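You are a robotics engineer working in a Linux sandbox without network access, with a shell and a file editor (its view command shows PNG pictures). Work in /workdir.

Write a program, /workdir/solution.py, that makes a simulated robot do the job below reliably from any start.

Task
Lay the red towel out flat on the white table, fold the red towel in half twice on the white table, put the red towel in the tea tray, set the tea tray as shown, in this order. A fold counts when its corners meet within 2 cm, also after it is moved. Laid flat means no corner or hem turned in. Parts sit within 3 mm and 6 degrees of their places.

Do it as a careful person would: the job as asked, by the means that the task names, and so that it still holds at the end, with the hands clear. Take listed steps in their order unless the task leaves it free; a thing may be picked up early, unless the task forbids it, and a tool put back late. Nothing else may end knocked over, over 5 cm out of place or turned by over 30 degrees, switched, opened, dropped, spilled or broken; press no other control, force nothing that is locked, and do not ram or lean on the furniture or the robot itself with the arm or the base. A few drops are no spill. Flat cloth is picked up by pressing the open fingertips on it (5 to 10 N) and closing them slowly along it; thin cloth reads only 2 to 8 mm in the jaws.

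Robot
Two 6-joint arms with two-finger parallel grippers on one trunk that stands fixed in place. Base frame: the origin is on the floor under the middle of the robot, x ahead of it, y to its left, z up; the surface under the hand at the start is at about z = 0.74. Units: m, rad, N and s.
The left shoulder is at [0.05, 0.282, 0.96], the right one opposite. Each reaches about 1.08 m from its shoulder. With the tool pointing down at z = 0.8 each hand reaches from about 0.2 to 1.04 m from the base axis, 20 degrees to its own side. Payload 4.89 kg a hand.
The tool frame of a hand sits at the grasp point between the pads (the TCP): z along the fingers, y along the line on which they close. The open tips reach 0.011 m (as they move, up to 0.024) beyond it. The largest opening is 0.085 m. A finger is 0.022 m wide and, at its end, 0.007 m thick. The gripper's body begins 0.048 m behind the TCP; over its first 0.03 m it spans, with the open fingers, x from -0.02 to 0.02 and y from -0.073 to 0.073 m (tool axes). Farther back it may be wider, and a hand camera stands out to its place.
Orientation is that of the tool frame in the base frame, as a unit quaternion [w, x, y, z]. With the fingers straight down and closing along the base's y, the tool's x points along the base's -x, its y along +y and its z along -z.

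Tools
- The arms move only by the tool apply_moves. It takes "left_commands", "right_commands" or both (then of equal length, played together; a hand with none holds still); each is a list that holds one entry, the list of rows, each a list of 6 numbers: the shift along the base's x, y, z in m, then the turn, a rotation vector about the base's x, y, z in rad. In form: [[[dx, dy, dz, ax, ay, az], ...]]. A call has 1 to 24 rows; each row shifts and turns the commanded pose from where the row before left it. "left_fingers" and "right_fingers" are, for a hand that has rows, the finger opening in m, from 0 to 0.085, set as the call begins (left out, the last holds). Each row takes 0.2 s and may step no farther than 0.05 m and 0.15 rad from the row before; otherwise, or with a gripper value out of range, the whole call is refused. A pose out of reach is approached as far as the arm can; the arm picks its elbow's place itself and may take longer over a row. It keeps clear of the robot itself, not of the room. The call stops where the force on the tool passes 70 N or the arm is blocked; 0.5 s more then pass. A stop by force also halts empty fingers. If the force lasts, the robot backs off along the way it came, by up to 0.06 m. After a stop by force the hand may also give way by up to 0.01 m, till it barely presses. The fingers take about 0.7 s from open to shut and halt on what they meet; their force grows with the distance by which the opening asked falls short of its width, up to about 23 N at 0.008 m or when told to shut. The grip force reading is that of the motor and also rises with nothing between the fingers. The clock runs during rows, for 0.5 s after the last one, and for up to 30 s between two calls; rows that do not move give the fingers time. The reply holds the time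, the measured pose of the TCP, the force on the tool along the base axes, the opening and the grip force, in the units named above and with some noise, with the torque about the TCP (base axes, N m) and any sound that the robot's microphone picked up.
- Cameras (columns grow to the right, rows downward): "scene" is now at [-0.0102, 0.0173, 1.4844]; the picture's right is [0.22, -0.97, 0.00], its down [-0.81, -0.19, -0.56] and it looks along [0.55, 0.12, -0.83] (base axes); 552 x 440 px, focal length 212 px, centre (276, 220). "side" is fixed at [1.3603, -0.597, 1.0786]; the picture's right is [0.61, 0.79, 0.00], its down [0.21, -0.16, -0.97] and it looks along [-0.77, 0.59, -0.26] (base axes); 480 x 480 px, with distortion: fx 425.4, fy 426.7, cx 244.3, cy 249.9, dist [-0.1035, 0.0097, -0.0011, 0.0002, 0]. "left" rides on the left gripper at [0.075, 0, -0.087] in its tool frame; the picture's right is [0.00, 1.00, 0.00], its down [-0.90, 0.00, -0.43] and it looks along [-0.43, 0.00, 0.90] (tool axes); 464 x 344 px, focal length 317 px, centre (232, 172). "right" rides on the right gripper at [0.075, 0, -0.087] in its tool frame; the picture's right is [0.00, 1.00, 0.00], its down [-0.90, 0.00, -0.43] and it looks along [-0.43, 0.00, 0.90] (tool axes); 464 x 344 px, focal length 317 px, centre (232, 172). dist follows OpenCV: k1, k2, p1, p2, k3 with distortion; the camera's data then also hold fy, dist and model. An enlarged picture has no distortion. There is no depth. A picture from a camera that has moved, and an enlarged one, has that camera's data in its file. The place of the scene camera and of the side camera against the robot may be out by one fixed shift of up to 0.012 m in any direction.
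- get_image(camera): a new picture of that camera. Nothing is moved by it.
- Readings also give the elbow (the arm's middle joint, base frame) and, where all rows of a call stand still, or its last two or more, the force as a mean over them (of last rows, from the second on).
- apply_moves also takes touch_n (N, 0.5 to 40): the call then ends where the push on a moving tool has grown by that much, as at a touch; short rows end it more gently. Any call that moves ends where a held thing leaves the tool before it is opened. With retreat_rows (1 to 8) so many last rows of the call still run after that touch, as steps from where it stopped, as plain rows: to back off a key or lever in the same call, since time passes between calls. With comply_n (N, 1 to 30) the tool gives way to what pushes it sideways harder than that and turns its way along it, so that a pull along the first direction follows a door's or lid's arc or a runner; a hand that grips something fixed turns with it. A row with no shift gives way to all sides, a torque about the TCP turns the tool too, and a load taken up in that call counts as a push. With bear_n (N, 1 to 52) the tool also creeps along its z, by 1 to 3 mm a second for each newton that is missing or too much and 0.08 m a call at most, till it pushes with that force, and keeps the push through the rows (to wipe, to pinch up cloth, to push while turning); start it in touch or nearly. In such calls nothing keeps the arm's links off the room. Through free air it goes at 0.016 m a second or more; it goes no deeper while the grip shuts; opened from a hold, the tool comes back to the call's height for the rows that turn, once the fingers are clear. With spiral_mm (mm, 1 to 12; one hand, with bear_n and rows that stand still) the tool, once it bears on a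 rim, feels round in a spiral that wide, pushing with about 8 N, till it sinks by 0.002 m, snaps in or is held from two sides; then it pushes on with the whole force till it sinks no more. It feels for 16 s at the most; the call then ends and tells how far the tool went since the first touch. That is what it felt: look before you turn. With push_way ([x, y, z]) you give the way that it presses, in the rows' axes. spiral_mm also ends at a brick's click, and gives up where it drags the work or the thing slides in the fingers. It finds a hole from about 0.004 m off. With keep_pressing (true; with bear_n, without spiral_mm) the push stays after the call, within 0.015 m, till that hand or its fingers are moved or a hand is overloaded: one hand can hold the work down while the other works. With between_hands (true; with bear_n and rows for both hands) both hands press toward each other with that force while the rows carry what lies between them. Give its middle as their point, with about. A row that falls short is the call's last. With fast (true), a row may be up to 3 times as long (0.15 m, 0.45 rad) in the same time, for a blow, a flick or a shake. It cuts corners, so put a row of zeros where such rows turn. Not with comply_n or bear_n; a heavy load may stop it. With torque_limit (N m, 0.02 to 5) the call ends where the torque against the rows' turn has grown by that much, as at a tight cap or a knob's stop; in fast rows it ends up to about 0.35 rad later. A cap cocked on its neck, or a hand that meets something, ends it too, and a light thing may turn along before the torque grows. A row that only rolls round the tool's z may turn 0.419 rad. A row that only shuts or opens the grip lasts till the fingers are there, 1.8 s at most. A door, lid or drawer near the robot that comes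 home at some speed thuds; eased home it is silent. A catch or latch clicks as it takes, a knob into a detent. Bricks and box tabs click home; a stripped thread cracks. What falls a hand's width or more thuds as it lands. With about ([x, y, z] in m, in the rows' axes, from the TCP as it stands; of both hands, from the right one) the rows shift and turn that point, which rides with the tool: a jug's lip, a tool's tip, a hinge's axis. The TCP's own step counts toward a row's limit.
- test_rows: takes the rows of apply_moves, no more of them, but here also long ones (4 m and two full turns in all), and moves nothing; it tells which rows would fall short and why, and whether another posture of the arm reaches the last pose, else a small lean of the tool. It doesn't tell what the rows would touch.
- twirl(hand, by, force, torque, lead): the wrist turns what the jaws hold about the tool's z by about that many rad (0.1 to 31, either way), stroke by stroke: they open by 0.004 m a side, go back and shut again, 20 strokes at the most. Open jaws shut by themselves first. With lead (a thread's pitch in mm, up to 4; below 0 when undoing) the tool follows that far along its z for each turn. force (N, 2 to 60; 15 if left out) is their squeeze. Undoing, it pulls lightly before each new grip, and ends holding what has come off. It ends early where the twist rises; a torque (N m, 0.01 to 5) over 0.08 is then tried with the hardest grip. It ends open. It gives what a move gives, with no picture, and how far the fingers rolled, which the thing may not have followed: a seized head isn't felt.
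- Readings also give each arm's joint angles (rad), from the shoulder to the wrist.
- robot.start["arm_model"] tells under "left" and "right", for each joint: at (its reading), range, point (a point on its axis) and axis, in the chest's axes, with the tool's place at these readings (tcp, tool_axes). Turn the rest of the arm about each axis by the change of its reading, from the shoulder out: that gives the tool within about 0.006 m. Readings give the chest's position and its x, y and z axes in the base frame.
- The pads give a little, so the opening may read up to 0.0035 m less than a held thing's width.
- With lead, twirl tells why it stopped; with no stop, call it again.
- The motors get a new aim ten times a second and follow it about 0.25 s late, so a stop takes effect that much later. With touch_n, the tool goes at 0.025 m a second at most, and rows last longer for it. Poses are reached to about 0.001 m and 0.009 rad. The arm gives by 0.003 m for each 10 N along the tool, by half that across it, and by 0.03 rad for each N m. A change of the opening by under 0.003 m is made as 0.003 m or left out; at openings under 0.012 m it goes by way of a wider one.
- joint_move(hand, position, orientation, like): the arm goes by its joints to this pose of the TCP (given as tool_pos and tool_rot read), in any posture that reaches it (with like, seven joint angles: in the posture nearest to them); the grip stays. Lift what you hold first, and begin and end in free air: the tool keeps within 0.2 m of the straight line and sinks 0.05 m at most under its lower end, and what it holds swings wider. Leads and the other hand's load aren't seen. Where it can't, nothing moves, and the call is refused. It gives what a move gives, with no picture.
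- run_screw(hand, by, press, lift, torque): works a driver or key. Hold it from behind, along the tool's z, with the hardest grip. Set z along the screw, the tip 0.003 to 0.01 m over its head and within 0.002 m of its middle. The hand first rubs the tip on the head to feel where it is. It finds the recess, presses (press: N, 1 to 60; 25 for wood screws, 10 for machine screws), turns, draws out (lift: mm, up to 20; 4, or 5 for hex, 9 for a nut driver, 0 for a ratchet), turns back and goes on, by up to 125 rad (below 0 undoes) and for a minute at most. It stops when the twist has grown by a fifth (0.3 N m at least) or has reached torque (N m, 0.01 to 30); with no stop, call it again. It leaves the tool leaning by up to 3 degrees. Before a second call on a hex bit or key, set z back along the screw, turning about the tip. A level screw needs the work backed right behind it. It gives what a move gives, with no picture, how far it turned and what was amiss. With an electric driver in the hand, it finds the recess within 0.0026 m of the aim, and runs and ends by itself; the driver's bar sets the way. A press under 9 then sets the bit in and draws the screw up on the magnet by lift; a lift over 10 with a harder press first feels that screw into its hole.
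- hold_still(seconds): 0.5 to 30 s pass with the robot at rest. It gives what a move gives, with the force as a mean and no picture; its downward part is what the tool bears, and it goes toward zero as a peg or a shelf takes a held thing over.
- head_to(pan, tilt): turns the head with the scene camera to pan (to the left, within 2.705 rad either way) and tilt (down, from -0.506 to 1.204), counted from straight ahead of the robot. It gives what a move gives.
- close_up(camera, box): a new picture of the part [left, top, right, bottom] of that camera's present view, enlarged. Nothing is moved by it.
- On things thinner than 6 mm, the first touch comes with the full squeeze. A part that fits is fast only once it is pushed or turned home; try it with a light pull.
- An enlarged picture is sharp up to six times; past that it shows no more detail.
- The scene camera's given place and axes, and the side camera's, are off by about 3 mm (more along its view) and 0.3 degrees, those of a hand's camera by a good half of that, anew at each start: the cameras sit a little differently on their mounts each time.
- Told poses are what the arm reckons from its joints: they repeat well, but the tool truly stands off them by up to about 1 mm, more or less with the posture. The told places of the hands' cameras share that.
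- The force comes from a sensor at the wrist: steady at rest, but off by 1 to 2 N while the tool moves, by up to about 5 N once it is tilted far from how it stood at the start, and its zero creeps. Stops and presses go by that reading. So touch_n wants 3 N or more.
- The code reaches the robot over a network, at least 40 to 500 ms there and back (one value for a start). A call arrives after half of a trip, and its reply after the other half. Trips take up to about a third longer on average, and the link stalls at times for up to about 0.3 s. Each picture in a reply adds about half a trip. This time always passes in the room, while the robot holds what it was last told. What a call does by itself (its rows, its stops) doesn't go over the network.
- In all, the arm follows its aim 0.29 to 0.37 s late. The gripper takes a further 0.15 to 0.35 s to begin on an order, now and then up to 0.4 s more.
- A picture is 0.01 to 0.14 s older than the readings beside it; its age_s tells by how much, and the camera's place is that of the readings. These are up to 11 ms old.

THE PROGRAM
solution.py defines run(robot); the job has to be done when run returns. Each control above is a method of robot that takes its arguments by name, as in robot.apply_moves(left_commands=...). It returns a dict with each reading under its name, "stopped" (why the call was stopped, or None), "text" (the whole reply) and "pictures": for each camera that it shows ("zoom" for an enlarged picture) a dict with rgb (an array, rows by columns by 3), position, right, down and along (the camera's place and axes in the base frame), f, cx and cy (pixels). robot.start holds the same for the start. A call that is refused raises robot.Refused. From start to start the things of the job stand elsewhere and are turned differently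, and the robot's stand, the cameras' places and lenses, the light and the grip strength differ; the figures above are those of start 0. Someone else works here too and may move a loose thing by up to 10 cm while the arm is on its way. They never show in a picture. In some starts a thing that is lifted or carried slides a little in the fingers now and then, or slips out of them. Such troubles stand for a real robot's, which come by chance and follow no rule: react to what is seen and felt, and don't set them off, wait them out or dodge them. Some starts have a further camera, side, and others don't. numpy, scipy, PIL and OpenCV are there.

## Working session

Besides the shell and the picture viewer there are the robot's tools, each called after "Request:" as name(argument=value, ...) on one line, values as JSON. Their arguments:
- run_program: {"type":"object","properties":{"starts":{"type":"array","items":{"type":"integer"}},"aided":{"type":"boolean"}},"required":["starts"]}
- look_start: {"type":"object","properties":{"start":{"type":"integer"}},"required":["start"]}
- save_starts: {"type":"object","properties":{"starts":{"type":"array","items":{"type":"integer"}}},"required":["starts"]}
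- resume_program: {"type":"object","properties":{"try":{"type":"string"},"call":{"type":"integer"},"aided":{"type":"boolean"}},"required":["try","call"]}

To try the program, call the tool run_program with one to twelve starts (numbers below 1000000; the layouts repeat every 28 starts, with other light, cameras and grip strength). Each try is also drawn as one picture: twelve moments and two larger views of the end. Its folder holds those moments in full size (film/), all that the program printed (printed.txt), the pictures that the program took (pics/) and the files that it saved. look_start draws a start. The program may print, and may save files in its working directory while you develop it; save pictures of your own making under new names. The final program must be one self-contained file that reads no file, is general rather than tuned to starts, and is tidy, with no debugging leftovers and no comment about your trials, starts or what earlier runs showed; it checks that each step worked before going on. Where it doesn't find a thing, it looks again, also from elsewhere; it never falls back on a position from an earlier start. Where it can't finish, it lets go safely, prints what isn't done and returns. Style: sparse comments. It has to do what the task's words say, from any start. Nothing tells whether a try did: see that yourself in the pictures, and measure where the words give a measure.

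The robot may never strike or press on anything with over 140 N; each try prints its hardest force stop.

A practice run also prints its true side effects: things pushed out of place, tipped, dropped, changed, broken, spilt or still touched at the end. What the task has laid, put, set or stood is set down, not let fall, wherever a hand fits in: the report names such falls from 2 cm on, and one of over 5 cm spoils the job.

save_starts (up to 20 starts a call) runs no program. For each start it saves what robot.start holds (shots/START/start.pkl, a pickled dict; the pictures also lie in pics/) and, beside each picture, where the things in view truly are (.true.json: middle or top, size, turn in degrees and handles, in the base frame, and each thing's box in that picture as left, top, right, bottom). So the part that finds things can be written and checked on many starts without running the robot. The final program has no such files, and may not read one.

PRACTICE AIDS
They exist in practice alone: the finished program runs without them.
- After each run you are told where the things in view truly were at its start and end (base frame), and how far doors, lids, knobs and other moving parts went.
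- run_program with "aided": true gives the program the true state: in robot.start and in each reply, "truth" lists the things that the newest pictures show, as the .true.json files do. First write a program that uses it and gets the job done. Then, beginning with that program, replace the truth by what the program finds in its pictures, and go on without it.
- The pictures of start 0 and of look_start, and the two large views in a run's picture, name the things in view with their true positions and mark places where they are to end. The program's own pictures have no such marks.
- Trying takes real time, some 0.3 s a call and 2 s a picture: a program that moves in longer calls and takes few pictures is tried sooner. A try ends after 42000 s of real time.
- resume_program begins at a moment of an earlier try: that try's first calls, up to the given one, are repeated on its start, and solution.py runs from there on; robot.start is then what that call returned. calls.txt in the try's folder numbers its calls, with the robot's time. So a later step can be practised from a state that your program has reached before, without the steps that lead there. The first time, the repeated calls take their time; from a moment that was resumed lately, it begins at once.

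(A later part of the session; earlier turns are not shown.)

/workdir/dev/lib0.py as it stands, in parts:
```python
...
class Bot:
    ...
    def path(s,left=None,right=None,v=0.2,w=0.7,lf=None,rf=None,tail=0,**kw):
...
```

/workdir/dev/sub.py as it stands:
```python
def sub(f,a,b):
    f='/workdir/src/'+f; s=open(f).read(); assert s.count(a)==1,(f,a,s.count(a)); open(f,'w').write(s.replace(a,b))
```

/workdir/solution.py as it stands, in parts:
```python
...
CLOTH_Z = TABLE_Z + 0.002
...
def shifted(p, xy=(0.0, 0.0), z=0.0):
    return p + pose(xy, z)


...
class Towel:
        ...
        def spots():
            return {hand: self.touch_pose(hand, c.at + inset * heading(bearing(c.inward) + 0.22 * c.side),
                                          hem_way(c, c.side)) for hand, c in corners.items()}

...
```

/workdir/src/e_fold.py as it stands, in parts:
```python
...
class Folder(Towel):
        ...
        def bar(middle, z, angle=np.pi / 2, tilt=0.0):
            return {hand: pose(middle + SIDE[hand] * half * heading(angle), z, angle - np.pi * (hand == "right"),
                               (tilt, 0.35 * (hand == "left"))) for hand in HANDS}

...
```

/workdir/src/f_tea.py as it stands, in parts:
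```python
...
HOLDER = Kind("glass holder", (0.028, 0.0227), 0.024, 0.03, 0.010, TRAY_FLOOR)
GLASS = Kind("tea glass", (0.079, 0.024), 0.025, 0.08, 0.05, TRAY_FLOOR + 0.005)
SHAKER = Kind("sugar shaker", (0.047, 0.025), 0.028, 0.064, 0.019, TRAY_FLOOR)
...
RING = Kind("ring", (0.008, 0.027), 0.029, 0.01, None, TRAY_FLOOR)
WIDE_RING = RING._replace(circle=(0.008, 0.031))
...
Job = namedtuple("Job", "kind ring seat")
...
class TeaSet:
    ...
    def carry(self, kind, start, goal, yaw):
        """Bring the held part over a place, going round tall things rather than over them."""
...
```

```bash
cd /workdir && cat src/e_fold.py src/g_run.py; cat dev/hook.py dev/r11.py dev/p.py
```

```text
# ---------------------------------------------------------------- folding

JUT = 0.022  # how far the folded towel is pushed over the table's edge
CREASE = 0.042  # opening for pinching up the first crease
HEMWARD = 0.025  # an end is held nearer to the loose hems, which sag more than the first crease


def ends(frame):
    """The middles of a frame's right and left sides."""
    return (frame[0] + frame[1]) / 2, (frame[2] + frame[3]) / 2


class Folder(Towel):
    def close_view(self, at, height=0.44):
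        """The outline of the folded towel, from straight above."""
        self.arms.travel({"left": PARKED, "right": viewpoint("right", at, height)}, 0.9, fingers=OPEN, rest=1)
        return Outline([self.arms.look("right")], CLOTH_Z + 0.002)

    def look_again(self):
        self.let_go()
        shape = self.survey()
        return self.inspect(shape) if shape.area > 0.4 * LONG * SHORT else self.close_view(shape.middle)

    def fold_lengthwise(self, shape):
        """Pinch up both ends of the long middle line, and lay the two halves down as one."""
        arms = self.arms
        right, left = ends(shape.frame())
        half = dist(left, right) / 2 - 0.022

        def bar(middle, z, angle=np.pi / 2, tilt=0.0):
            return {hand: pose(middle + SIDE[hand] * half * heading(angle), z, angle - np.pi * (hand == "right"),
                               (tilt, 0.35 * (hand == "left"))) for hand in HANDS}

        def carry(steps, **options):
            self.carry({hand: [step[hand] for step in steps] for hand in HANDS}, 0.12, **options)

        spots = bar((left + right) / 2, CLOTH_Z, bearing(left - right))
        arms.travel({hand: shifted(p, z=0.1) for hand, p in spots.items()}, 0.88, fingers=CREASE)
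        empty = dict(spots)
        for newtons in (8, 10, 10):
            if empty:
                for hand in self.pinch(empty, CREASE, newtons):
                    del empty[hand]
        if empty:
            raise Trouble("the crease could not be pinched")
        length = (SHORT - CREASE) / 2
        end = np.array([NEAR + 0.045 + CREASE / 2, self.mid])
        path = drape(pose(end, CLOTH_Z + 0.013), -X, length, 0.06)
        top = CLOTH_Z + length + 0.03
        carry([{hand: shifted(p, z=top - CLOTH_Z) for hand, p in spots.items()}, bar(path[0][:2], top, tilt=0.3)], rest=4)
        carry([bar(p[:2], p[2], tilt=tilt) for p, tilt in zip(path, np.linspace(0.3, 0.5, len(path)))])
        arms.grip(HANDS, 0.02, 3)
        arms.shift(HANDS, -0.035 * X, 0.05, speed=0.1)
        return self.inspect(self.close_view(end + 0.5 * length * X))

    def push(self, start, by):
        """Press on the folded towel with open fingers and move it along the table."""
        arms = self.arms
        arms.travel({"left": PARKED, "right": shifted(start, z=0.02)}, 0.86, fingers=OPEN)
        arms.feel("right", shifted(start, z=-0.012), 3)
        arms.grip(["right"], OPEN, 3, bear_n=4)
        count = int(np.linalg.norm(by) / 0.008) + 1
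        arms.play({"right": [[*(by / count), 0, 0, 0, 0]] * count}, bear_n=4)
        arms.shift(["right"], z=0.08)

    def slide_out(self, shape, length):
        """Slide the towel till its right end juts over the table's edge."""
        for slack in (0.004, 0.004, 0.007, 0.01, 0.013):
            right, left = ends(shape.frame())
            by = (self.edge - JUT + length - left[1]) * Y
            if abs(by[1]) < slack:
                return shape
            spot = pose((right[0], self.edge + 0.035 - min(by[1], 0.0)), CLOTH_Z - 0.008, np.pi / 2)
            self.push(spot, by)
            shape = self.close_view(shape.middle + by)
        raise Trouble("the towel does not slide to the table's edge")

    def back_off(self):
        """Let go of the jutting end and bring the hand up."""
        here = self.arms.pose("right")
        self.arms.grip(["right"], 0.05, 3)
        self.arms.move({"right": [shifted(here, -0.06 * Y), pose(here[:2] - 0.1 * Y, 0.9, 0.0, (0, 0.8))]})

    def take_end(self, shape, length):
        """Take the right end by its faces; tells where the fingertips are, and the place across from them."""
        arms = self.arms
        for _ in range(3):
            shape = self.slide_out(shape, length)
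            right, left = ends(shape.frame() + HEMWARD * X)
            way = unit(left - right)
            at = right + way * (self.edge - 0.003 - right[1]) / way[1]
            yaw = bearing(way) - np.pi / 2
            jaws = pose(at, TABLE_Z + 0.003, yaw, 1.4 * way)
            arms.move({"right": [pose(at - 0.1 * way, 0.9, yaw, 0.8 * way), shifted(jaws, -0.08 * way)]}, fingers=0.07)
            arms.move({"right": jaws}, 0.08)
            arms.grip(["right"], 0.0, 5)
            if arms.width("right") > HELD:
                return at, left
            self.back_off()
            shape = self.close_view(shape.middle)
        raise Trouble("the towel's end could not be taken")

    def left_end(self, near):
        """The middle of the strip's left end and the way it points, as the left hand sees them."""
        self.arms.move({"left": viewpoint("left", near, 0.3, -0.8)}, rest=1)
        mask = Outline([self.arms.look("left")], CLOTH_Z + 0.002).mask
        frame = Shape(mask & (TOP.y > TOP.y[mask.any(0)].max() - 0.11), "towel").frame()
        return ends(frame)[1], unit(left_of(frame[2] - frame[3]) + ends(frame)[1] - ends(frame)[0])

    def fold_crosswise(self, shape):
        """Take the strip's right end, draw the strip to the edge and lay that end on the other."""
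        arms = self.arms
        length = dist(*ends(shape.frame()))
        at, end = self.take_end(shape, length)
        clamped, way = length - dist(at, end), unit(end - at)
        end = end - way * (end[1] - self.edge - length / 2 - 0.035)

        def over(back, up, lean):
            return pose(end - back * way, CLOTH_Z + up, bearing(way) - np.pi / 2, lean * way)

        free, half, last = length - clamped, length / 2, clamped + 0.009
        self.carry({"right": [over(free, 0.02, 1.35), over(free - 0.04, 0.07, 0.9), over(free - 0.12, 0.14, 0.4)]}, 0.1)
        end, way = self.left_end(end)
        end = end + HEMWARD * X
        self.park_left()
        self.carry({"right": [over(half, half - clamped - 0.01, -0.1), over(0.15, 0.12, -0.6),
                              over(last + 0.04, 0.06, -0.8), over(last, 0.035, -0.8)]}, 0.1)
        self.carry({"right": over(last, 0.012, -0.8)}, 0.06)
        arms.grip(["right"], 0.022, 3)
        arms.shift(["right"], 0.05 * way, 0.055, speed=0.08)
        return self.close_view(end - way * half / 2)

    def hang(self, shape):
        """Take the folded towel by its fold and lift it till it hangs; tells where it lay along x."""
        x = self.take_end(shape, LONG / 2)[0][0]
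        self.carry({"right": [pose((x, self.edge + out), TABLE_Z + up, 0.0, (0, lean)) for out, up, lean in
                              ((0.0, 0.03, 1.3), (0.03, 0.1, 1.0), (0.09, 0.17, 0.5), (0.14, 0.26, 0.0))]}, 0.12)
        return x

    def settle(self, shape):
        """Let tucked corners fall out by hanging the folded towel, and lay it back."""
        x = self.hang(shape)
        path = drape(pose((x, self.edge - 0.003), CLOTH_Z + 0.003), -Y, LONG / 2 - JUT, 0.1)
        self.carry({"right": shifted(path[0], z=0.025)}, rest=4)
        self.carry({"right": [p + pose((0, 0), 0, lean=tilt * Y)
                              for p, tilt in zip(path, np.linspace(0.0, 1.4, len(path)))]}, 0.1)
        self.back_off()
        return self.close_view(np.array([x - HEMWARD, self.edge + LONG / 4 - JUT]))

    def put_in(self, shape, middle, angle, floor):
        """Lay the folded towel in the tray, whose long way is at an angle."""
        arms = self.arms
        self.hang(shape)
        length, way = LONG / 2 - JUT, heading(angle + 0.05)  # held off centre, it trails askew
        top, end = floor + length + 0.05, middle + (LONG / 4 - JUT) * way + 0.7 * HEMWARD * left_of(way)
        path = drape(pose(end, floor + 0.014, bearing(way) + np.pi / 2), way, length, 0.07)
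        self.carry({"right": shifted(path[0], z=top - path[0][2])}, 0.15, rest=4)
        self.carry({"right": [p + pose((0, 0), 0, lean=-tilt * way)
                              for p, tilt in zip(path, np.linspace(0.0, 0.7, len(path)))]}, 0.1)
        arms.grip(["right"], 0.022, 3)
        arms.shift(["right"], 0.05 * way, 0.055, speed=0.08)

    def is_folded(self, shape, length, slack=0.016):
        """Whether the layers lie so truly on each other that the outline has the size of one."""
        frame = shape.frame()
        more = sides(frame)
        more = np.roll(more, int(more[0] > more[1])) - np.tile((SHORT / 2, length), 2)
        return -0.02 < more.min() and more.max() < np.min(slack) and all(shape.dents(frame) < slack)

    def fold_again(self, shape):
        """The second fold, shaken out where corners may be tucked in."""
        shape = self.fold_crosswise(shape)
        if not self.is_folded(shape, LONG / 2) and self.is_folded(shape, LONG / 2, 0.05):
            return self.settle(shape)
        return shape


# ---------------------------------------------------------------- the job

STEPS = ["lay the towel flat", "fold it once", "fold it again", "put it in the tray", "set the tray"]


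def stow_towel(towel, tea, done):
    """Flatten, fold and put in the towel. A step that fails is tried again if the one before still holds."""

    def put_in(shape):
        tea.take_stock()
        bay, way = tea.on_tray(TOWEL_BAY), wrap(2 * tea.angle) / 2
        towel.put_in(towel.close_view(shape.middle), bay + 0.008 * heading(way), way, TRAY_FLOOR + 0.002)
        return towel.close_view(bay)

    actions = [None, towel.fold_lengthwise, towel.fold_again, put_in]
    results = [towel.is_flat,
               lambda shape: towel.is_folded(shape, LONG, (0.016, 0.011, 0.011, 0.016)),
               lambda shape: towel.is_folded(shape, LONG / 2) and shape.middle[0] > NEAR,
               lambda shape: towel.is_folded(shape, LONG / 2) and tea.contains(shape.rim)]
    for _ in range(20):
        if not done:
            shape = towel.lay_flat()
            done.append(STEPS[0])
        step = len(done)
        try:
            shape = actions[step](shape)
        except Trouble as trouble:
            print("Looking again:", trouble)
            shape = None
            with suppress(Trouble):
                shape = towel.look_again()
        if shape and results[step](shape):
            done.append(STEPS[step])
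        elif not (shape and results[step - 1](shape)):
            print("Starting over, as this failed:", STEPS[step])
            done.clear()
        if len(done) == len(results):
            return
    raise Trouble("the towel does not stay folded")


def run(robot):
    arms, done = Arms(robot), []
    towel = Folder(arms)
    try:
        towel.survey()
        tea = TeaSet(arms, towel.edge)
        stow_towel(towel, tea, done)
        tea.set_tray()
        done.append(STEPS[-1])
    except Trouble as trouble:
        print("Stopped:", trouble)
        with suppress(Trouble):
            towel.let_go()
        with suppress(Trouble):
            arms.move({hand: shifted(arms.pose(hand), z=max(0.0, 1.0 - arms.pose(hand)[2])) for hand in HANDS},
                      fingers=OPEN)
    print("Not done: " + ", ".join(STEPS[len(done):]) if len(done) < len(STEPS) else "Done.")


# ======== development hook
from scipy import optimize
import time as _t, pickle as _pk, functools as _ft, traceback as _tb
_LOG=open('log.txt','w'); _T0=_t.time(); _S={'n':0,'truth':None,'calls':0,'depth':0}
def log(*a): print('[%4d c%d t%d]'%(_t.time()-_T0,_S['calls'],_S.get('time',0)),*a,file=_LOG,flush=True)
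def _f(v):
    if isinstance(v,Corner): return 'C(%.3f,%.3f in%.2f a%d s%d)'%(*v.at,bearing(v.inward),np.degrees(v.angle),v.side)
    if isinstance(v,Shape): return 'O(%.3f)'%(v.area/0.135)
    if isinstance(v,dict): return '{'+', '.join('%s:%s'%(str(k)[0],_f(x)) for k,x in v.items())+'}'
    if isinstance(v,np.ndarray): return str(np.round(v,3).tolist()) if v.size<13 else 'arr'
    if isinstance(v,(list,tuple)): return '['+', '.join(_f(x) for x in v)+']'
    if isinstance(v,float): return '%.4g'%v
    return str(v)[:60]
def _towel():
    for t in _S['truth'] or []:
        if t['name']=='red towel': return t
def _tt(t):
    c=np.array(t['own_corners']); d=np.linalg.norm(c-np.roll(c,-1,0),axis=1)
    return 'TRUE %s sides %s top %s open %s'%(t['own_corners'],(d*1000).astype(int).tolist(),t['top_z'],t['lies_open'])
_call=Arms.call
def _c(self,tool,**a):
    r=_call(self,tool,**a); _S['calls']+=1; _S['time']=self.now['time']; _S['arms']=self
    if r.get('truth'): _S['truth']=r['truth']
    if r.get('stopped') and 'as much as was asked' not in r['stopped']: log('   stop:',r['stopped'][:110])
    return r
Arms.call=_c
def _wrap(cls,name,args=True,truth=False,width=False,side=False):
    f=getattr(cls,name)
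    @_ft.wraps(f)
    def w(self,*a,**k):
        if args: log('>',name,*[_f(x) for x in a])
        try: r=f(self,*a,**k)
        except Trouble as e:
            log('!',name,e); raise
        arms=_S.get('arms')
        if side and SIDECAM and 'side' in arms.robot.start.get('pictures',{'side':1}):
            try: arms.call('get_image',camera='side')
            except Trouble: pass
        t=_towel()
        if r is not None or truth or width:
            log('<',name,_f(r) if r is not None else '', 'w %.4f %.4f'%(arms.width('left'),arms.width('right')) if width else '', _tt(t) if truth and t else '')
        return r
    setattr(cls,name,w)
SIDECAM=False
_oi=Outline.__init__
def _o(self,*a,**k):
    _oi(self,*a,**k)
    P=TOP.points(CLOTH_Z)[::2,::2]; im=np.zeros(P.shape,np.uint8)
    for v in self.views:
        s=v.sees(P); im[s]=np.clip(v.sample(v.rgb,P)[s][:,::-1],0,255)
    im[tuple((self.cells//2).T)]=(0,255,0)
    c=lambda p:tuple(int(round(a)) for a in ((np.array(p[:2])-TOP.low)/TOP.step/2)[::-1])
    t=_towel()
    for i,m in enumerate(t['own_corners'] if t else []): cv2.circle(im,c(m),3,[(0,0,0),(255,0,0),(255,0,255),(0,200,255)][i],-1)
    x0=0.22 if self.middle[0]<0.6 else 0.6
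    (a,b),(d,e)=c((x0,-0.38)),c((x0+0.5,0.28)); im=np.ascontiguousarray(im[b:e,a:d][::-1,::-1])
    cv2.putText(im,'c%d v%d %.2f/%s'%(_S['calls'],len(self.views),self.area/0.135,t and t['lies_open']),(3,14),0,0.45,(0,255,255),1)
    _S['n']+=1; cv2.imwrite('o_%03d_%s.png'%(_S['n'],len(self.views)),im)
Outline.__init__=_o
for _n in ('survey','inspect','left_view'): _wrap(Towel,_n,args=False,truth=True)
for _n in ('open_out','brush','hand_over'): _wrap(Towel,_n)
_wrap(Towel,'pinch',width=True); _wrap(Towel,'stretch',args=False,width=True)
_wrap(Towel,'best_hem',args=False); _wrap(Towel,'lay_diagonal')
_ins=Towel.inspect
def _ins2(self,shape):
    shape=_ins(self,shape); fr=shape.frame(); t=_towel()
    if shape.area>0.6*LONG*SHORT: log('ST',(sides(fr)*1000).round().astype(int).tolist(),(shape.dents(fr)*1000).astype(int).tolist(),_depths(shape),'FLAT' if self.is_flat(shape,STRAIGHT) else 'G' if self.near_hem_is_straight(shape) else 'b')
    return shape
Towel.inspect=_ins2
_la=Towel.lay_away; _lt=Towel.lay_toward
def _la2(self,c,s,**k): log('LAY','far' if c['left'].side<0 else 'over'); return _la(self,c,s,**k)
def _lt2(self,c,s): log('LAY near'); return _lt(self,c,s)
Towel.lay_away=_la2; Towel.lay_toward=_lt2
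def _depths(shape):
    w=_towel()
    if not w: return ''
    c=np.array(w['own_corners']); fr=shape.frame()
    ins=cv2.distanceTransform(shape.mask.astype(np.uint8),cv2.DIST_L2,5)
    _,idx=optimize.linear_sum_assignment(np.linalg.norm(fr[:,None]-c[None,:,:2],axis=2))
    c=c[idx]
    return 'in %s z %s d %s'%(TOP.at(ins,c[:,:2]).round().astype(int).tolist(),((c[:,2]-0.74)*1000).round().astype(int).tolist(),(sides(c)*1000).astype(int).tolist())
def _corn():
    w=_towel()
    if not w: return ''
    c=np.array(w['own_corners']); D=np.linalg.norm(c[:,None]-c[None],axis=2)
    return 'top %s '%w['top_z']+'D '+' '.join('%d'%(1000*D[i,j]) for i,j in((0,3),(1,2),(0,1),(2,3),(0,2),(1,3)))
def said(label,shape):
    fr=shape.frame(); log(label,'at',_f(fr[0]),'sides',_f((sides(fr)*1000).round()),'dents',_f(shape.dents(fr)*1000//1),_corn(),_cs())
def peek(t,label='',side=True):
    a=t.arms
    if side and 'side' in SIDES: a.call('get_image',camera='side')
    else: a.call('get_image',camera='right')
    w=_towel()
    if w:
        c=np.array(w['own_corners']); D=np.linalg.norm(c[:,None]-c[None],axis=2)
        log('PEEK',label,'w %.4f %.4f'%(a.width('left'),a.width('right')),w['own_corners'],'top',w['top_z'],'d03 %d d12 %d d01 %d d23 %d d02 %d d13 %d'%tuple(1000*D[i,j] for i,j in((0,3),(1,2),(0,1),(2,3),(0,2),(1,3))))
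SIDES=['side']
def C(t,label,cam='right'):
    t.arms.call('get_image',camera=cam); c=np.array(_towel()['own_corners'])
    log('%-10s'%label,'w %.4f %.4f'%(t.arms.width('left'),t.arms.width('right')),' '.join('(%d,%d,%d)'%tuple(np.round((p-[0,0,0.74])*1000)) for p in c),'top',_towel()['top_z'])
    return c
def _cs():
    w=_towel()
    return ' '.join('(%d,%d,%d)'%tuple(np.round((np.array(p)-[0,0,0.74])*1000)) for p in w['own_corners']) if w else ''
def zoom(t,p,half,name):
    a=t.arms; v=View(a.call('get_image',camera='side')['pictures']['side']); u=v.project(np.array([p]))[0]
    r=a.call('close_up',camera='side',box=[int(u[0]-half),int(u[1]-half),int(u[0]+half),int(u[1]+half)])
    _S['n']+=1; cv2.imwrite('z_%03d_%s.png'%(_S['n'],name),cv2.resize(np.asarray(r['pictures']['zoom']['rgb'])[...,::-1],(250,250),interpolation=cv2.INTER_AREA))
def _near(kind,at):
    c=[t for t in _S['truth'] or [] if kind.name in t['name']]
    if not c: return ''
    t=min(c,key=lambda t:dist(t['centre'][:2],at)); return 'err(%.1f,%.1f) z%.3f t%s'%(*(1000*(at-t['centre'][:2])),t['foot_top_z'][0],t['tilt'])
if 'TeaSet' in globals():
    _pk0=peak
    def peak(s,g):
        r=_pk0(s,g); _S['sc']=_S.get('sc',[])+[round(float(r[1]),2)]; return r
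    _pp=TeaSet.pinpoint
    def _pp2(self,kind,at,base,yaw):
        try: r=_pp(self,kind,at,base,yaw)
        except Trouble as e: log('! pin',e,_S['sc'][-1],_near(kind,at)); raise
        log('pin',kind.name,'(%.4f,%.4f) moved %.1f yaw %.1f sc'%(*r,1000*dist(r,at),yaw),_S['sc'][-1],_near(kind,r)); return r
    TeaSet.pinpoint=_pp2
    _sv=TeaSet.survey
    def _sv2(self,*a):
        _S['sc']=[]
        try: _sv(self,*a)
        except Trouble as e: log('! TEA survey',e); raise
        log('TEA tray',_f(self.middle),'%.3f'%self.angle,''.join(t.kind.name.split()[1][0] for t in self.things),_S['sc'][-len(self.things):],'tray %.2f'%max(_S['sc'][:42]),self.fallen and (self.fallen.kind.name,_f(self.fallen[1:])))
        log('   ',[_near(t.kind,t.at) for t in self.things])
    TeaSet.survey=_sv2
    _sd=TeaSet.set_down
    def _sd2(self,kind,at,base,rim,yaw):
        r=_sd(self,kind,at,base,rim,yaw); a=self.arms; p=a.pose('right')
        log('down',r,'lack %.1f off %s'%(1000*(p[2]-kind.hold-base),_f((1000*(p[:2]-at)).round(1))),'F',_f(a.force('right')),'w',a.width('right'),'g',a.now['right_grasp_force']); return r
    TeaSet.set_down=_sd2
    _si=TeaSet.sight
    def _si2(self,kind,at,base,yaw):
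        low=self.arms.pose('right')[2]<0.845
        try: r=_si(self,kind,at,base,yaw)
        except Trouble as e: log('! sight',e,_S['sc'][-1]); raise
        if low: log('   low look',_S['sc'][-1],'off %.1f'%(1000*dist(r,at)))
        return r
    TeaSet.sight=_si2
    _wrap(TeaSet,'set_aside',args=False); _wrap(TeaSet,'take_fallen',args=False,width=True); _wrap(TeaSet,'stand_up')
    _wrap(TeaSet,'bring',args=False); _wrap(TeaSet,'pick',args=False,width=True)
    _call1=Arms.call
    def _c1(self,tool,**a):
        r=_call1(self,tool,**a)
        if 'spiral_mm' in a: log('SPIRAL',r['stopped'],r['text'][:200].replace('\n',' '))
        return r
    Arms.call=_c1
_lg=Towel.let_go
def _lg2(self):
    if any(HELD<self.arms.width(h)<0.016 for h in HANDS): log('> let_go')
    return _lg(self)
Towel.let_go=_lg2
_wrap(Towel,'grab_anywhere',args=False,width=True); _wrap(Towel,'take_lowest',args=False,width=True)
_lt0=lowest_tip
def lowest_tip(views,at):
    r=_lt0(views,at); w=_towel()
    if w:
        c=np.array(w['own_corners']); k=np.linalg.norm((c-r)*[1,1,2],axis=1).argmin()
        log('TIP','abcd'[k],'off',((r-[*at,HOIST])*1000).round().astype(int).tolist(),'err',((r-c[k])*1000).round().astype(int).tolist(),'z',((c[:,2]-HOIST)*1000).round().astype(int).tolist())
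    return r
_fl0=find_lying
def find_lying(views,grid,kind,angles):
    n=len(_S.get('sc',[])); r=_fl0(views,grid,kind,angles); s=max(_S['sc'][n:]); _S['sc']=_S['sc'][:n]
    if r or len(views)==1: log('LYING',kind.name,len(views),s,r and (_f(r[1:]),_near(kind,r.at)))
    return r
def _stage(name,label):
    f=getattr(Folder,name)
    def w(self,*a,**k):
        try: r=f(self,*a,**k)
        except Trouble as e: log('!',label,e); raise
        if r is not None: said(label,r)
        return r
    setattr(Folder,name,w)
_stage('fold_lengthwise','FOLD1'); _stage('fold_crosswise','FOLD2'); _stage('put_in','PUT'); _stage('settle','SETTLED')
_cv=Folder.close_view
def _cv2(self,at,*a):
    r=_cv(self,at,*a)
    if at[0]<0.6: said('IN',r)
    return r
Folder.close_view=_cv2
_wrap(Folder,'back_off',args=False)
_c0=Arms.call
CAP=10000
def _cap(self,tool,**a):
    if _S['calls']>=CAP: log('CAP'); raise SystemExit
    return _c0(self,tool,**a)
Arms.call=_cap
_run0=run
def run(robot):
    try: _run0(robot)
    except SystemExit: pass
    log('END')
CAP=650
```

```bash
cd /workdir && cat src/f_tea.py
```

```text
# ---------------------------------------------------------------- seeing the tea set

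TRAY, TRAY_FLOOR, TRAY_TOP = 0.29, TABLE_Z + 0.004, TABLE_Z + 0.024
# circle: height and radius of its plainest edge; hold: the fingertips' height on it; seated: its foot's z in place
Kind = namedtuple("Kind", "name circle radius tall hold seated")
Thing = namedtuple("Thing", "kind at")
Lying = namedtuple("Lying", "kind at angle")  # its middle, and the bearing from there to its open end
HOLDER = Kind("glass holder", (0.028, 0.0227), 0.024, 0.03, 0.010, TRAY_FLOOR)
GLASS = Kind("tea glass", (0.079, 0.024), 0.025, 0.08, 0.05, TRAY_FLOOR + 0.005)
SHAKER = Kind("sugar shaker", (0.047, 0.025), 0.028, 0.064, 0.019, TRAY_FLOOR)
FALLEN = Kind("fallen part", None, 0.045, 0.05, 0.008, None)
RING = Kind("ring", (0.008, 0.027), 0.029, 0.01, None, TRAY_FLOOR)
WIDE_RING = RING._replace(circle=(0.008, 0.031))
COUNT = {HOLDER: 3, GLASS: 3, SHAKER: 1}
RINGS = np.array([[-0.105, 0.101], [-0.04, 0.101], [0.025, 0.101], [0.099, 0.101]])  # from the tray's middle
TOWEL_BAY = np.array([0.0, -0.043])


def stencil(size, grid):
    """Offsets from the middle cell of a patch of the grid."""
    reach = int(size / grid.step)
    return np.moveaxis(np.mgrid[-reach:reach + 1, -reach:reach + 1], 0, -1) * grid.step


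def likeness(views, kind, grid, base):
    """For each cell, how well the edges in the views run along the circle of a thing standing there."""
    height, radius = kind.circle
    points = grid.points(base + height)
    edges, count = 0.0, 0.0
    for view in views:
        image = np.sqrt(view.sample(view.rgb, points) + 20)
        gx, gy = (ndimage.gaussian_filter(image, (0.8, 0.8, 0), order=o) for o in ((1, 0, 0), (0, 1, 0)))
        sees = ndimage.binary_erosion(view.sees(points), iterations=3)
        edges = edges + sees * ((gx + 1j * gy) ** 2).sum(2) / ((gx ** 2 + gy ** 2).sum(2) + 0.015)
        count = count + sees
    offsets = stencil(radius + 0.004, grid) @ [1, 1j]
    ring = np.exp(-((abs(offsets) - radius) / grid.step) ** 2)
    kernel = ring / ring.sum() * np.exp(-2j * np.angle(offsets))
    return signal.fftconvolve(edges / np.maximum(count, min(2, len(views))), kernel, "same").real


def peak(score, grid):
    """The place and the value of a score's summit."""
    top = np.array(np.unravel_index(score.argmax(), score.shape))
    low = np.maximum(top - 3, 0)
    patch = score[low[0]:top[0] + 4, low[1]:top[1] + 4]
    return grid.place(low + ndimage.center_of_mass(np.maximum(patch - score.max() + 0.15, 0))), float(score.max())


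def golden(r, g, b):
    return (g - b > 0.28 * (r + 20)) & (g > 0.6 * r)


def amber(r, g, b):
    return (g - b > 0.12 * (r + 20)) & (g > 0.6 * r)


def silver(r, g, b):
    return np.maximum(abs(r - g), abs(g - b)) < 0.12 * (r + 20)


def teal(r, g, b):
    return np.minimum(g, b) > 1.3 * r + 6


def crimson(r, g, b):
    return (r > 1.4 * np.maximum(g, b) + 8) & (g < 1.3 * b + 10)


def pale_blue(r, g, b):
    return (np.minimum(g, b) > 1.02 * r + 1) & (g < 1.3 * r)


def share(views, grid, z, colour):
    """For each cell, the share of the views that see it in a colour."""
    points = grid.points(z)
    sees = [view.sees(points) for view in views]
    hits = [seen & colour(*np.moveaxis(view.sample(view.rgb, points), 2, 0)) for view, seen in zip(views, sees)]
    return (np.sum(hits, 0) / np.maximum(np.sum(sees, 0), 1)).astype(np.float32)


def beyond_tray(offsets, angle):
    """How far outside the tray's rim places lie, given from its middle."""
    return abs(offsets @ turn(z=angle)[:2, :2]).max(-1) - TRAY / 2


def find_tray(views, grid):
    """The middle of the golden square and the bearing of one of its sides."""
    gold = share(views, grid, TRAY_TOP - 0.003, golden)

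    def fit(angle):
        out = beyond_tray(stencil(0.75 * TRAY, grid), angle)
        band = -np.sign(out) * (abs(out) < 0.008)
        return *peak(signal.fftconvolve(gold, 2 * band / abs(band).sum(), "same"), grid), angle

    angle = max(map(fit, np.linspace(-0.8, 0.8, 33)), key=lambda f: f[1])[2]
    middle, score, angle = max(map(fit, angle + np.linspace(-0.04, 0.04, 9)), key=lambda f: f[1])
    if score < 0.25:
        raise Trouble("the tray is not in sight")
    return middle, angle


def find_things(views, grid, middle, angle):
    cells = grid.points(0)[..., :2]
    on_tray = beyond_tray(cells - middle, angle) < 0
    scores = {kind: np.where(on_tray, likeness(views, kind, grid, kind.seated), likeness(views, kind, grid, TABLE_Z))
              for kind in (GLASS, SHAKER, HOLDER)}
    scores[SHAKER] += np.minimum(cv2.blur(share(views, grid, TABLE_Z + 0.03, teal), (61, 61)), 0.05) * 6 - 0.25
    scores[HOLDER] -= 0.5 * cv2.blur(share(views, grid, TABLE_Z + 0.03, golden), (31, 31))
    things = []
    for kind, score in scores.items():
        for _ in range(COUNT[kind]):
            for other in things:
                score[np.linalg.norm(cells - other.at, axis=2) < 0.04] = 0
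            if score.max() > 0.52:
                things.append(Thing(kind, peak(score, grid)[0]))
    return things


def rim_bearing(views, band, angle):
    """Which way a lying holder opens: its wall ends soon after its band on that side."""
    arc, along = np.mgrid[-0.9:0.9:9j, 0.004:0.016:9j]
    wall = np.stack([along, HOLDER.radius * np.sin(arc), HOLDER.radius * (1 + np.cos(arc))], -1)

    def unevenness(way):
        return sum(view.sample(view.rgb, wall @ turn(z=-way) + [*band, TABLE_Z]).std(1).mean() for view in views)

    return max(angle, angle + np.pi, key=unevenness)


def find_lying(views, grid, kind, angles):
    """A glass or a holder on its side, found by its coloured band, if there is one."""
    colours, height = ((crimson, pale_blue, golden), 0.035) if kind is GLASS else ((amber, silver, silver), 0.046)
    band, body, rim = (share(views, grid, TABLE_Z + height, colour) for colour in colours)
    inner = ndimage.binary_erosion(np.ones_like(band), iterations=int(0.04 / grid.step))

    def fit(angle):
        along, across = np.moveaxis(stencil(0.06, grid) @ turn(z=angle)[:2, :2], 2, 0)

        def mean(image, middle, half):
            part = (abs(across) < 0.014) & (abs(along + middle) < half)
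            return np.maximum(signal.fftconvolve(image, part / part.sum(), "same"), 0)

        if kind is GLASS:
            score = np.cbrt(mean(band, 0, 0.003) * mean(body, -0.026, 0.018) * mean(body, 0.015, 0.007))
            score *= 0.8 + 0.2 * mean(rim, 0.029, 0.003)
        else:
            score = mean(band, 0, 0.0019) * (mean(body, -0.011, 0.007) * mean(rim, 0.011, 0.007)) ** 2
        return *peak(score * inner, grid), angle

    at, score, angle = max(map(fit, angles), key=lambda f: f[1])
    if score < (0.4 if kind is GLASS else 0.56):
        return None
    if kind is HOLDER:
        angle = rim_bearing(views, at, angle)
    return Lying(kind, at - (0.012 if kind is GLASS else 0.008) * heading(angle), angle)


# ---------------------------------------------------------------- setting the tray

Job = namedtuple("Job", "kind ring seat")
JOBS = [Job(HOLDER, k, RING) for k in range(3)] + [Job(GLASS, k, HOLDER) for k in range(3)] + [Job(SHAKER, 3, WIDE_RING)]
OVER_ALL = TABLE_Z + 0.11
ALOFT = pose((0.7, 0.3), 1.4, lean=(0.8, 0))  # the left upper arm upright, out of the right wrist's way


def off_line(point, a, b):
    along = np.clip((point - a) @ (b - a) / max(dist(a, b) ** 2, 1e-9), 0, 1)
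    return dist(point, a + along * (b - a))


def clearance(kind, grasp, other):
    """The gap between a neighbour and the hand, open around a part at a grasp."""
    rise = TABLE_Z + other.kind.tall + 0.005 - grasp[2]
    if rise <= 0 or dist(other.at, grasp[:2]) < 0.02:
        return np.inf
    hand = (np.interp(rise, (0.02, 0.045, 0.07), (0.012, 0.018, 0.022)),
            np.interp(rise, (0.02, 0.045, 0.07), (0.018, 0.036, 0.046)) + kind.radius)
    beyond = abs((other.at - grasp[:2]) @ turn(z=grasp[3])[:2, :2]) - hand
    return np.linalg.norm(np.maximum(beyond, 0)) - other.kind.radius


class TeaSet:
    """The right hand's work at the tray."""

    def __init__(self, arms, edge):
        self.arms, self.edge = arms, edge
        self.middle = self.angle = None
        self.things, self.fallen = [], None
        self.bias = np.zeros(2)  # of the hand camera, at yaw 0
        self.done = []

    def on_tray(self, offset, angle=None):
        return self.middle + turn(z=self.angle if angle is None else angle)[:2, :2] @ offset

    def floor(self, at):
        return TRAY_FLOOR if beyond_tray(at - self.middle, self.angle) < 0 else TABLE_Z

    def contains(self, places):
        return self.middle is not None and beyond_tray(places - self.middle, self.angle).max() < 0

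    def in_place(self, job):
        """Whether the last survey shows the part at its ring; a glass hides its holder."""
        return any(dist(t.at, self.on_tray(RINGS[job.ring])) < 0.012 for t in self.things
                   if t.kind == job.kind or (t.kind, job.kind) == (GLASS, HOLDER))

    def lacks(self, kind, things):
        hidden = sum(job.seat == kind for job in self.done)
        return sum(t.kind == kind for t in things) + hidden < COUNT[kind]

    def survey(self, aside=0.0):
        """Find the tray and the parts in views along the parts' row and over the tray."""
        arms, views = self.arms, []
        arms.travel({"left": ALOFT}, 0.9, fingers=OPEN)
        row = [(x + aside, 0.45, 0.99 + abs(aside)) for x in np.linspace(0.66, 0.3, 5)]
        for x, y, z in row + [(x, 0.3, 1.03) for x in ((0.38, 0.56, 0.7) if aside else (0.38,))]:
            arms.travel({"right": pose((x, self.edge + y), z, -1.35, (0, 0.12))}, 0.95, fingers=OPEN, rest=1)
            views.append(arms.look("right"))
        coarse = Grid((0.15, self.edge - 0.05), (0.85, self.edge + 0.58), 0.002)
        self.middle, angle = find_tray(views, coarse)
        grid = Grid((0.2, self.edge), (0.8, self.edge + 0.58), 0.001)
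        angles = wrap(angle + np.arange(4) * np.pi / 2)
        if self.angle is None:
            rings = ndimage.maximum_filter(likeness(views, RING, grid, TRAY_FLOOR), 21)
            self.angle = max(angles, key=lambda a: grid.at(rings, [self.on_tray(r, a) for r in RINGS[:3]]).sum())
        self.angle = min(angles, key=lambda a: abs(wrap(a - self.angle)))
        self.things, self.fallen = find_things(views, grid, self.middle, self.angle), None
        for kind in (GLASS, HOLDER):
            lying = find_lying(views, coarse, kind, np.arange(-np.pi, np.pi, 0.1))
            standing = [t for t in self.things if lying and dist(t.at, lying.at) > 0.45 * kind.tall]
            if lying and self.lacks(kind, standing):
                self.things, self.fallen = standing, lying
                break
        self.done = [job for job in self.done if self.in_place(job)]

    def take_stock(self):
        """Survey, and again from elsewhere while something is missing."""
        for aside in (0.0, 0.045, -0.02):
            try:
                self.survey(aside)
            except Trouble as trouble:
                print("Looking again:", trouble)
                continue
            if (self.fallen and aside) or not any(self.lacks(kind, self.things) for kind in COUNT):
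                return
        if self.middle is None:
            raise Trouble("the tray is not in sight")

    def camera_error(self, yaw):
        return turn(z=yaw)[:2, :2] @ self.bias

    def sight(self, kind, at, base, yaw):
        """The exact middle of a thing that is under the hand."""
        grid = Grid(at - 0.06, at + 0.06, 0.001)
        views = [self.arms.look("right")]
        score = likeness(views, kind, grid, base)
        if kind is SHAKER:
            # Its body, seen past the lid, makes a second circle.
            score -= 3 * cv2.blur(share(views, grid, base + kind.circle[0], teal), (33, 33))
        found, score = peak(score * (np.linalg.norm(grid.points(0)[..., :2] - at, axis=2) < 0.024), grid)
        if score < 0.42:
            raise Trouble(f"the {kind.name} is not where it was")
        return found - self.camera_error(yaw)

    def pinpoint(self, kind, at, base, yaw):
        for _ in range(2):
            self.arms.travel({"right": pose(at, max(OVER_ALL, base + kind.tall + 0.055), yaw)}, OVER_ALL,
                             fingers=OPEN, rest=2)
            at, before = self.sight(kind, at, base, yaw), at
            if dist(at, before) < 0.012:
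                break
        return at

    def calibrate(self):
        """Find the hand camera's error from two opposite looks at one ring."""
        back, front = (self.pinpoint(RING, self.on_tray(RINGS[2]), TRAY_FLOOR, yaw) for yaw in (np.pi, 0.0))
        if dist(back, front) > 0.016:
            raise Trouble("two looks at a ring disagree")
        self.bias += (front - back) / 2

    def obstacles(self):
        if not self.fallen:
            return self.things
        kind, at, angle = self.fallen
        return self.things + [Thing(FALLEN._replace(radius=kind.radius), at + part * kind.tall * heading(angle))
                              for part in (-0.3, 0.0, 0.3)]

    def rim_gap(self, kind, grasp):
        """How far outside the tray the fingers around a part keep."""
        tips = np.array([[1, 1], [1, -1], [-1, 1], [-1, -1]]) * (0.011, kind.radius + 0.014)
        return beyond_tray(grasp[:2] + tips @ turn(z=-grasp[3])[:2, :2] - self.middle, self.angle).min()

    def roomy_yaw(self, kind, at, base):
        """The yaw at which the fingers around a part keep clearest of its neighbours and the tray's rim."""

        def room(yaw):
            grasp = pose(at, base + kind.hold, yaw)
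            gaps = [clearance(kind, grasp, other) for other in self.obstacles()]
            if base == TABLE_Z and grasp[2] < TRAY_TOP:
                gaps.append(self.rim_gap(kind, grasp) + 0.006)
            return min([0.012] + gaps) - 0.002 * abs(yaw - 0.2 * (at[0] < 0.3))

        return max(np.arange(-0.6, 2.6, 0.1), key=room)

    def carry_height(self, kind, start, via, goal):
        """The least height of a part's foot on a way between two places."""
        height = TRAY_TOP + 0.02
        for other in self.obstacles():
            gap = min(off_line(other.at, start, via), off_line(other.at, via, goal)) - other.kind.radius
            top = TABLE_Z + other.kind.tall + 0.008
            if dist(other.at, start) > 0.02 and gap < 0.08:
                height = max(height, top + 0.008 if gap < kind.radius + 0.012 else top - kind.hold - 0.01)
        return height

    def holding(self, kind):
        least, most = (0.028, 0.052) if kind is FALLEN else (2 * kind.radius - 0.008, 2 * kind.radius + 0.004)
        if not least < self.arms.width("right") < most:
            raise Trouble(f"the {kind.name} is not in the fingers")

    def close_on(self, kind, grasp):
        arms = self.arms
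        if arms.feel("right", grasp, 5):
            if arms.pose("right")[2] > grasp[2] + 0.012:
                raise Trouble(f"the fingers met something at the {kind.name}")
            arms.shift(["right"], z=0.002)
        arms.grip(["right"], 0.0, 4)
        self.holding(kind)

    def pick(self, part):
        arms, kind, base = self.arms, part.kind, self.floor(part.at)
        if any(dist(part.at, self.on_tray(ring)) < 0.012 for ring in RINGS):
            base = kind.seated
        yaw = self.roomy_yaw(kind, part.at, base)
        at = self.pinpoint(kind, part.at, base, yaw)
        arms.move({"right": pose(at, OVER_ALL - 0.018, yaw)}, 0.15, fingers=2 * kind.radius + 0.014)
        low = pose(at, base + kind.tall + 0.012, yaw)
        if arms.pose("right")[2] > low[2] + 0.005 and arms.feel("right", low, 5):
            raise Trouble(f"the fingers met something over the {kind.name}")
        if dist(self.sight(kind, at, base, yaw), at) > 0.005:
            raise Trouble(f"the {kind.name} has moved")
        self.close_on(kind, pose(at, base + kind.hold, yaw))
        self.things = [t for t in self.things if t is not part]
        return at

    def set_down(self, kind, at, base, rim, yaw):
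        """Lower the held part till it stands; tells whether it got past a rim."""
        arms = self.arms

        def past_rim():
            return arms.pose("right")[2] - kind.hold < rim - 0.005

        arms.move({"right": pose(at, rim + kind.hold + 0.012, yaw)}, 0.1, rest=1)
        self.holding(kind)
        arms.feel("right", pose(at, base + kind.hold - 0.012, yaw), 4, 0.012)
        if rim > base and not past_rim():
            arms.grip(["right"], None, 4, bear_n=8, spiral_mm=4)
        return past_rim()

    def open_hand(self):
        arms = self.arms
        arms.grip(["right"], min(arms.width("right") + 0.011, OPEN), 3)
        arms.move({"right": shifted(arms.pose("right"), z=0.03)}, 0.08)

    def let_go(self):
        """Open the hand, first lowering what it still grips till that stands."""
        arms, here = self.arms, self.arms.pose("right")
        if arms.width("right") > 0.02 and arms.now["right_grasp_force"] > 8:
            arms.feel("right", pose(here, self.floor(here[:2]) + 0.004, here[3], here[4:]), 4)
        self.open_hand()

    def release(self, kind, at):
        self.open_hand()
        self.things.append(Thing(kind, at))
        return self.things[-1]

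    def carry(self, kind, start, goal, yaw):
        """Bring the held part over a place, going round tall things rather than over them."""
        here = self.arms.pose("right")
        vias = [(start + goal) / 2] + [np.array([goal[0], y]) for y in np.linspace(goal[1], start[1], 5)[1:]]
        via = min(vias, key=lambda via: self.carry_height(kind, start, via, goal))
        z = self.carry_height(kind, start, via, goal) + kind.hold
        self.arms.move({"right": [pose(here, z, here[3]), pose(via, z, (here[3] + yaw) / 2), pose(goal, z, yaw)]}, 0.12)
        self.holding(kind)

    def take_fallen(self, lying):
        """Grip a lying part round its middle; tells whether it can be stood up from that grip."""
        arms = self.arms
        pan = arm_span("right", pose(lying.at, OVER_ALL))[1]

        def facing(upward):
            return pan + np.clip(wrap(lying.angle + np.pi * upward - pan), -2.85, 2.85)

        # The camera belongs on the side of the open end, unless the leaflet is in its way.
        upward = lying.at[1] - 0.11 * np.sin(facing(True)) < self.edge + 0.54
        for z in (OVER_ALL + 0.02, OVER_ALL - 0.015):
            arms.travel({"right": pose(lying.at, z, facing(upward))}, z, fingers=OPEN, rest=2)
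            lying = find_lying([arms.look("right")], Grid(lying.at - 0.07, lying.at + 0.07, 0.001), lying.kind,
                               lying.angle + np.linspace(-0.5, 0.5, 21))
            if not lying:
                raise Trouble("the fallen part is not where it was")
        grasp = pose(lying.at - self.camera_error(facing(upward)), TABLE_Z + FALLEN.hold, facing(upward))
        deep = self.rim_gap(HOLDER, grasp) > 0.002
        arms.move({"right": pose(grasp, OVER_ALL - 0.02, grasp[3])}, 0.1, fingers=0.06)
        self.close_on(FALLEN, grasp if deep else pose(grasp, TRAY_TOP - 0.001, grasp[3]))
        return deep and abs(wrap(grasp[3] - lying.angle)) > np.pi / 2

    def stand_up(self):
        """Make room at the fallen part, carry it to the table's edge and stand it there with the hand level."""
        arms, lying = self.arms, self.fallen
        grasp = pose(lying.at, TABLE_Z + FALLEN.hold, lying.angle)
        spot = np.array([max(0.7, self.middle[0] + 0.28), self.edge + 0.065])
        for other in list(self.things):
            if clearance(HOLDER, grasp, other) < 0.002 or dist(other.at, spot) < 0.15:
                self.set_aside(other.kind, self.pick(other))
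        self.fallen = None
        if not self.take_fallen(lying):
            gripped = arms.pose("right")
            self.carry(FALLEN, gripped[:2], spot + 0.1 * Y, np.pi)
            arms.move({"right": pose(spot + 0.1 * Y, gripped[2] + 0.02, np.pi)}, 0.1)
            self.let_go()
            if not self.take_fallen(Lying(lying.kind, spot + 0.1 * Y, lying.angle + np.pi - gripped[3])):
                raise Trouble("the fallen part is held the wrong way round")
        self.carry(FALLEN, arms.pose("right")[:2], spot, -np.pi / 2)
        stand = pose(spot, TABLE_Z + lying.kind.tall / 2, -np.pi / 2, (0, 1.52 if lying.kind is GLASS else 1.38))
        arms.move({"right": [pose(spot, TABLE_Z + 0.07, -np.pi / 2, (0, 0.6)), shifted(stand, z=0.021)]}, 0.1, rest=2)
        self.holding(FALLEN)
        arms.feel("right", shifted(stand, z=-0.016), 3, 0.012)
        arms.grip(["right"], 0.07, 4)
        arms.move({"right": [shifted(stand, -0.07 * Y, 0.005), pose(spot - 0.07 * Y, 0.92, -np.pi / 2, (0, 0.7)),
                             pose(spot, 0.92, -np.pi / 2)]}, 0.12)
        self.things.append(Thing(lying.kind, spot - 0.014 * Y))

    def set_aside(self, kind, start):
        """Stand the held part on a free patch of the table."""
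        spots = [np.array([x, self.edge + 0.42]) for x in np.arange(0.3, 0.7, 0.02)]
        spot = max(spots, key=lambda at: min([0.1, beyond_tray(at - self.middle, self.angle) + 0.04]
                                             + [dist(at, t.at) for t in self.obstacles()]) - 0.01 * dist(at, start))
        yaw = self.roomy_yaw(kind, spot, TABLE_Z)
        self.carry(kind, start, spot, yaw)
        self.set_down(kind, spot, TABLE_Z, TABLE_Z, yaw)
        return self.release(kind, spot)

    def bring(self, job):
        kind, seat = job.kind, self.on_tray(RINGS[job.ring])
        taken = [self.on_tray(RINGS[other.ring]) for other in self.done if other.kind == kind]
        free = [t for t in self.things if t.kind == kind and all(dist(t.at, at) > 0.02 for at in taken)]
        if not free:
            raise Trouble(f"no {kind.name} is in sight")
        part = min(free, key=lambda t: dist(t.at, seat) + 2 * abs(t.at[1] - seat[1]))
        if dist(part.at, seat) < 0.05:
            part = self.set_aside(kind, self.pick(part))
        yaw = wrap(2 * self.angle) / 2
        seat = self.pinpoint(job.seat, seat, TRAY_FLOOR, yaw)
        for allowed in (0.0018, 0.0025, 0.003):
            self.carry(kind, self.pick(part), seat, yaw)
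            if not self.set_down(kind, seat, kind.seated, TRAY_FLOOR + job.seat.tall, yaw):
                self.set_aside(kind, seat)
                raise Trouble(f"the {kind.name} did not go into its place")
            part = self.release(kind, seat)
            miss = self.pinpoint(kind, seat, kind.seated, yaw) - seat
            if np.linalg.norm(miss) < 0.003:
                self.bias[1] += 0.5 * miss @ left_of(heading(yaw))
            if np.linalg.norm(miss) < allowed:
                return
        raise Trouble(f"the {kind.name} is off its place")

    def set_tray(self):
        """Bring the parts that are not in place, till a survey shows them all there."""
        for _ in range(8):
            self.take_stock()
            if len(self.done) == len(JOBS):
                return
            try:
                if not self.bias.any():
                    self.calibrate()
                if self.fallen:
                    self.stand_up()
                for job in JOBS:
                    if job not in self.done:
                        self.bring(job)
                        self.done.append(job)
            except Trouble as trouble:
                print("Trying again:", trouble)
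                self.let_go()
        raise Trouble("these are not in place: " + ", ".join(job.kind.name for job in JOBS if job not in self.done))
```

```bash
cd /workdir && cp -r src dev/src_118 && awk 'length>120 {print FILENAME": "FNR": "length": "$0}' src/*.py; awk 'length>110' src/*.py | wc -l; cat dev/sub.py; cat dev/mi.py; df -h /workdir | tail -1
```

```text
src/e_fold.py: 52: 122:         carry([{hand: shifted(p, z=top - CLOTH_Z) for hand, p in spots.items()}, bar(path[0][:2], top, tilt=0.3)], rest=4)
src/f_tea.py: 164: 121: JOBS = [Job(HOLDER, k, RING) for k in range(3)] + [Job(GLASS, k, HOLDER) for k in range(3)] + [Job(SHAKER, 3, WIDE_RING)]
33
def sub(f,a,b):
    f='/workdir/src/'+f; s=open(f).read(); assert s.count(a)==1,(f,a,s.count(a)); open(f,'w').write(s.replace(a,b))
import sys,re,glob,numpy as np,os
for d in sorted(glob.glob('runs/'+sys.argv[1])):
    if not os.path.exists(d+'/log.txt'): continue
    out=[]; c=None; last=''
    for l in open(d+'/log.txt'):
        m=re.search(r'TRUE (\[\[.*\]\])',l)
        if m: c=np.array(eval(m[1]))
        m=re.search(r'LAY (\w)|> (o)pen_out|> (b)rush \S+ (\d)|(HEAP \d+ \w)',l)
        if m: out.append('OPEN' if m[2] else 'B'+m[4] if m[3] else (m[1] or m[5]).upper()); last=out[-1]
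        m=re.search(r'(FOLD\d|SETTLED|IN) at.* D (.*?) \(',l)
        if m: D=list(map(int,m[2].split())); out.append('%s=%d'%(m[1],max(D[2:4]) if m[1]=='FOLD1' else max(D)))
        m=re.search(r'TIP (\w) off (\[.*?\]) err (\[.*?\])',l)
        if m: out.append('%s%d~%d'%(m[1],-eval(m[2])[2],np.linalg.norm(eval(m[3]))))
        m=re.search(r'< take_lowest \S+ w ([\d.]+) ([\d.]+)',l)
        if m: out[-1]+=':%d/%d'%(round(float(m[1])*1e4),round(float(m[2])*1e4))
        m=re.search(r'< stretch ([\d.]+)',l)
        if m: out.append('s%d'%(float(m[1])*1000))
        m=re.search(r'< survey O\(([\d.]+)\)',l)
        if m and out: out.append('=%d'%(float(m[1])*100))
        if 'left the tool' in l and 'stop:' in l: out.append('DROP')
        if '> let_go' in l: out.append('letgo')
        if 'grab_anywhere' in l: out.append('any')
        m=re.search(r'c(\d+) t(\d+)\] END',l)
        if m: out.append('c%s t%s'%m.groups())
        m=re.search(r'ST (\[.*?\]) (\[.*?\]) in (\[.*?\]) z (\[.*?\])',l)
        if m:
            dents,z=eval(m[2]),eval(m[4])
            o=np.argsort(np.arctan2(*(c[:,:2]-c[:,:2].mean(0)).T[::-1]))
            ks=range(4) if last[:1] in 'NB' else (0,3)
            out.append('('+' '.join('%s%d/%d'%('abcd'[o[k]],dents[k],z[k]) if dents[k]>=8 or z[k]>8 else 'abcd'[o[k]] for k in ks)+')')
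    print(d.split('start')[1],' '.join(out))
/dev/vda        252G  4.9G   77G   7% /
```

```bash
cd /workdir && python3 - <<'E'
import sys; sys.path.insert(0,'dev')
from sub import sub
sub('e_fold.py','''        carry([{hand: shifted(p, z=top - CLOTH_Z) for hand, p in spots.items()}, bar(path[0][:2], top, tilt=0.3)], rest=4)
''','''        lifted = {hand: shifted(p, z=top - CLOTH_Z) for hand, p in spots.items()}
        carry([lifted, bar(path[0][:2], top, tilt=0.3)], rest=4)
''')
sub('f_tea.py','''JOBS = [Job(HOLDER, k, RING) for k in range(3)] + [Job(GLASS, k, HOLDER) for k in range(3)] + [Job(SHAKER, 3, WIDE_RING)]
''','''JOBS = ([Job(HOLDER, k, RING) for k in range(3)] + [Job(GLASS, k, HOLDER) for k in range(3)]
        + [Job(SHAKER, 3, WIDE_RING)])
''')
E
./mk.sh && wc -l solution.py && grep -n "development\|truth\|open(" solution.py; cp solution.py dev/sol_119.py
```

```text
1535 solution.py
```

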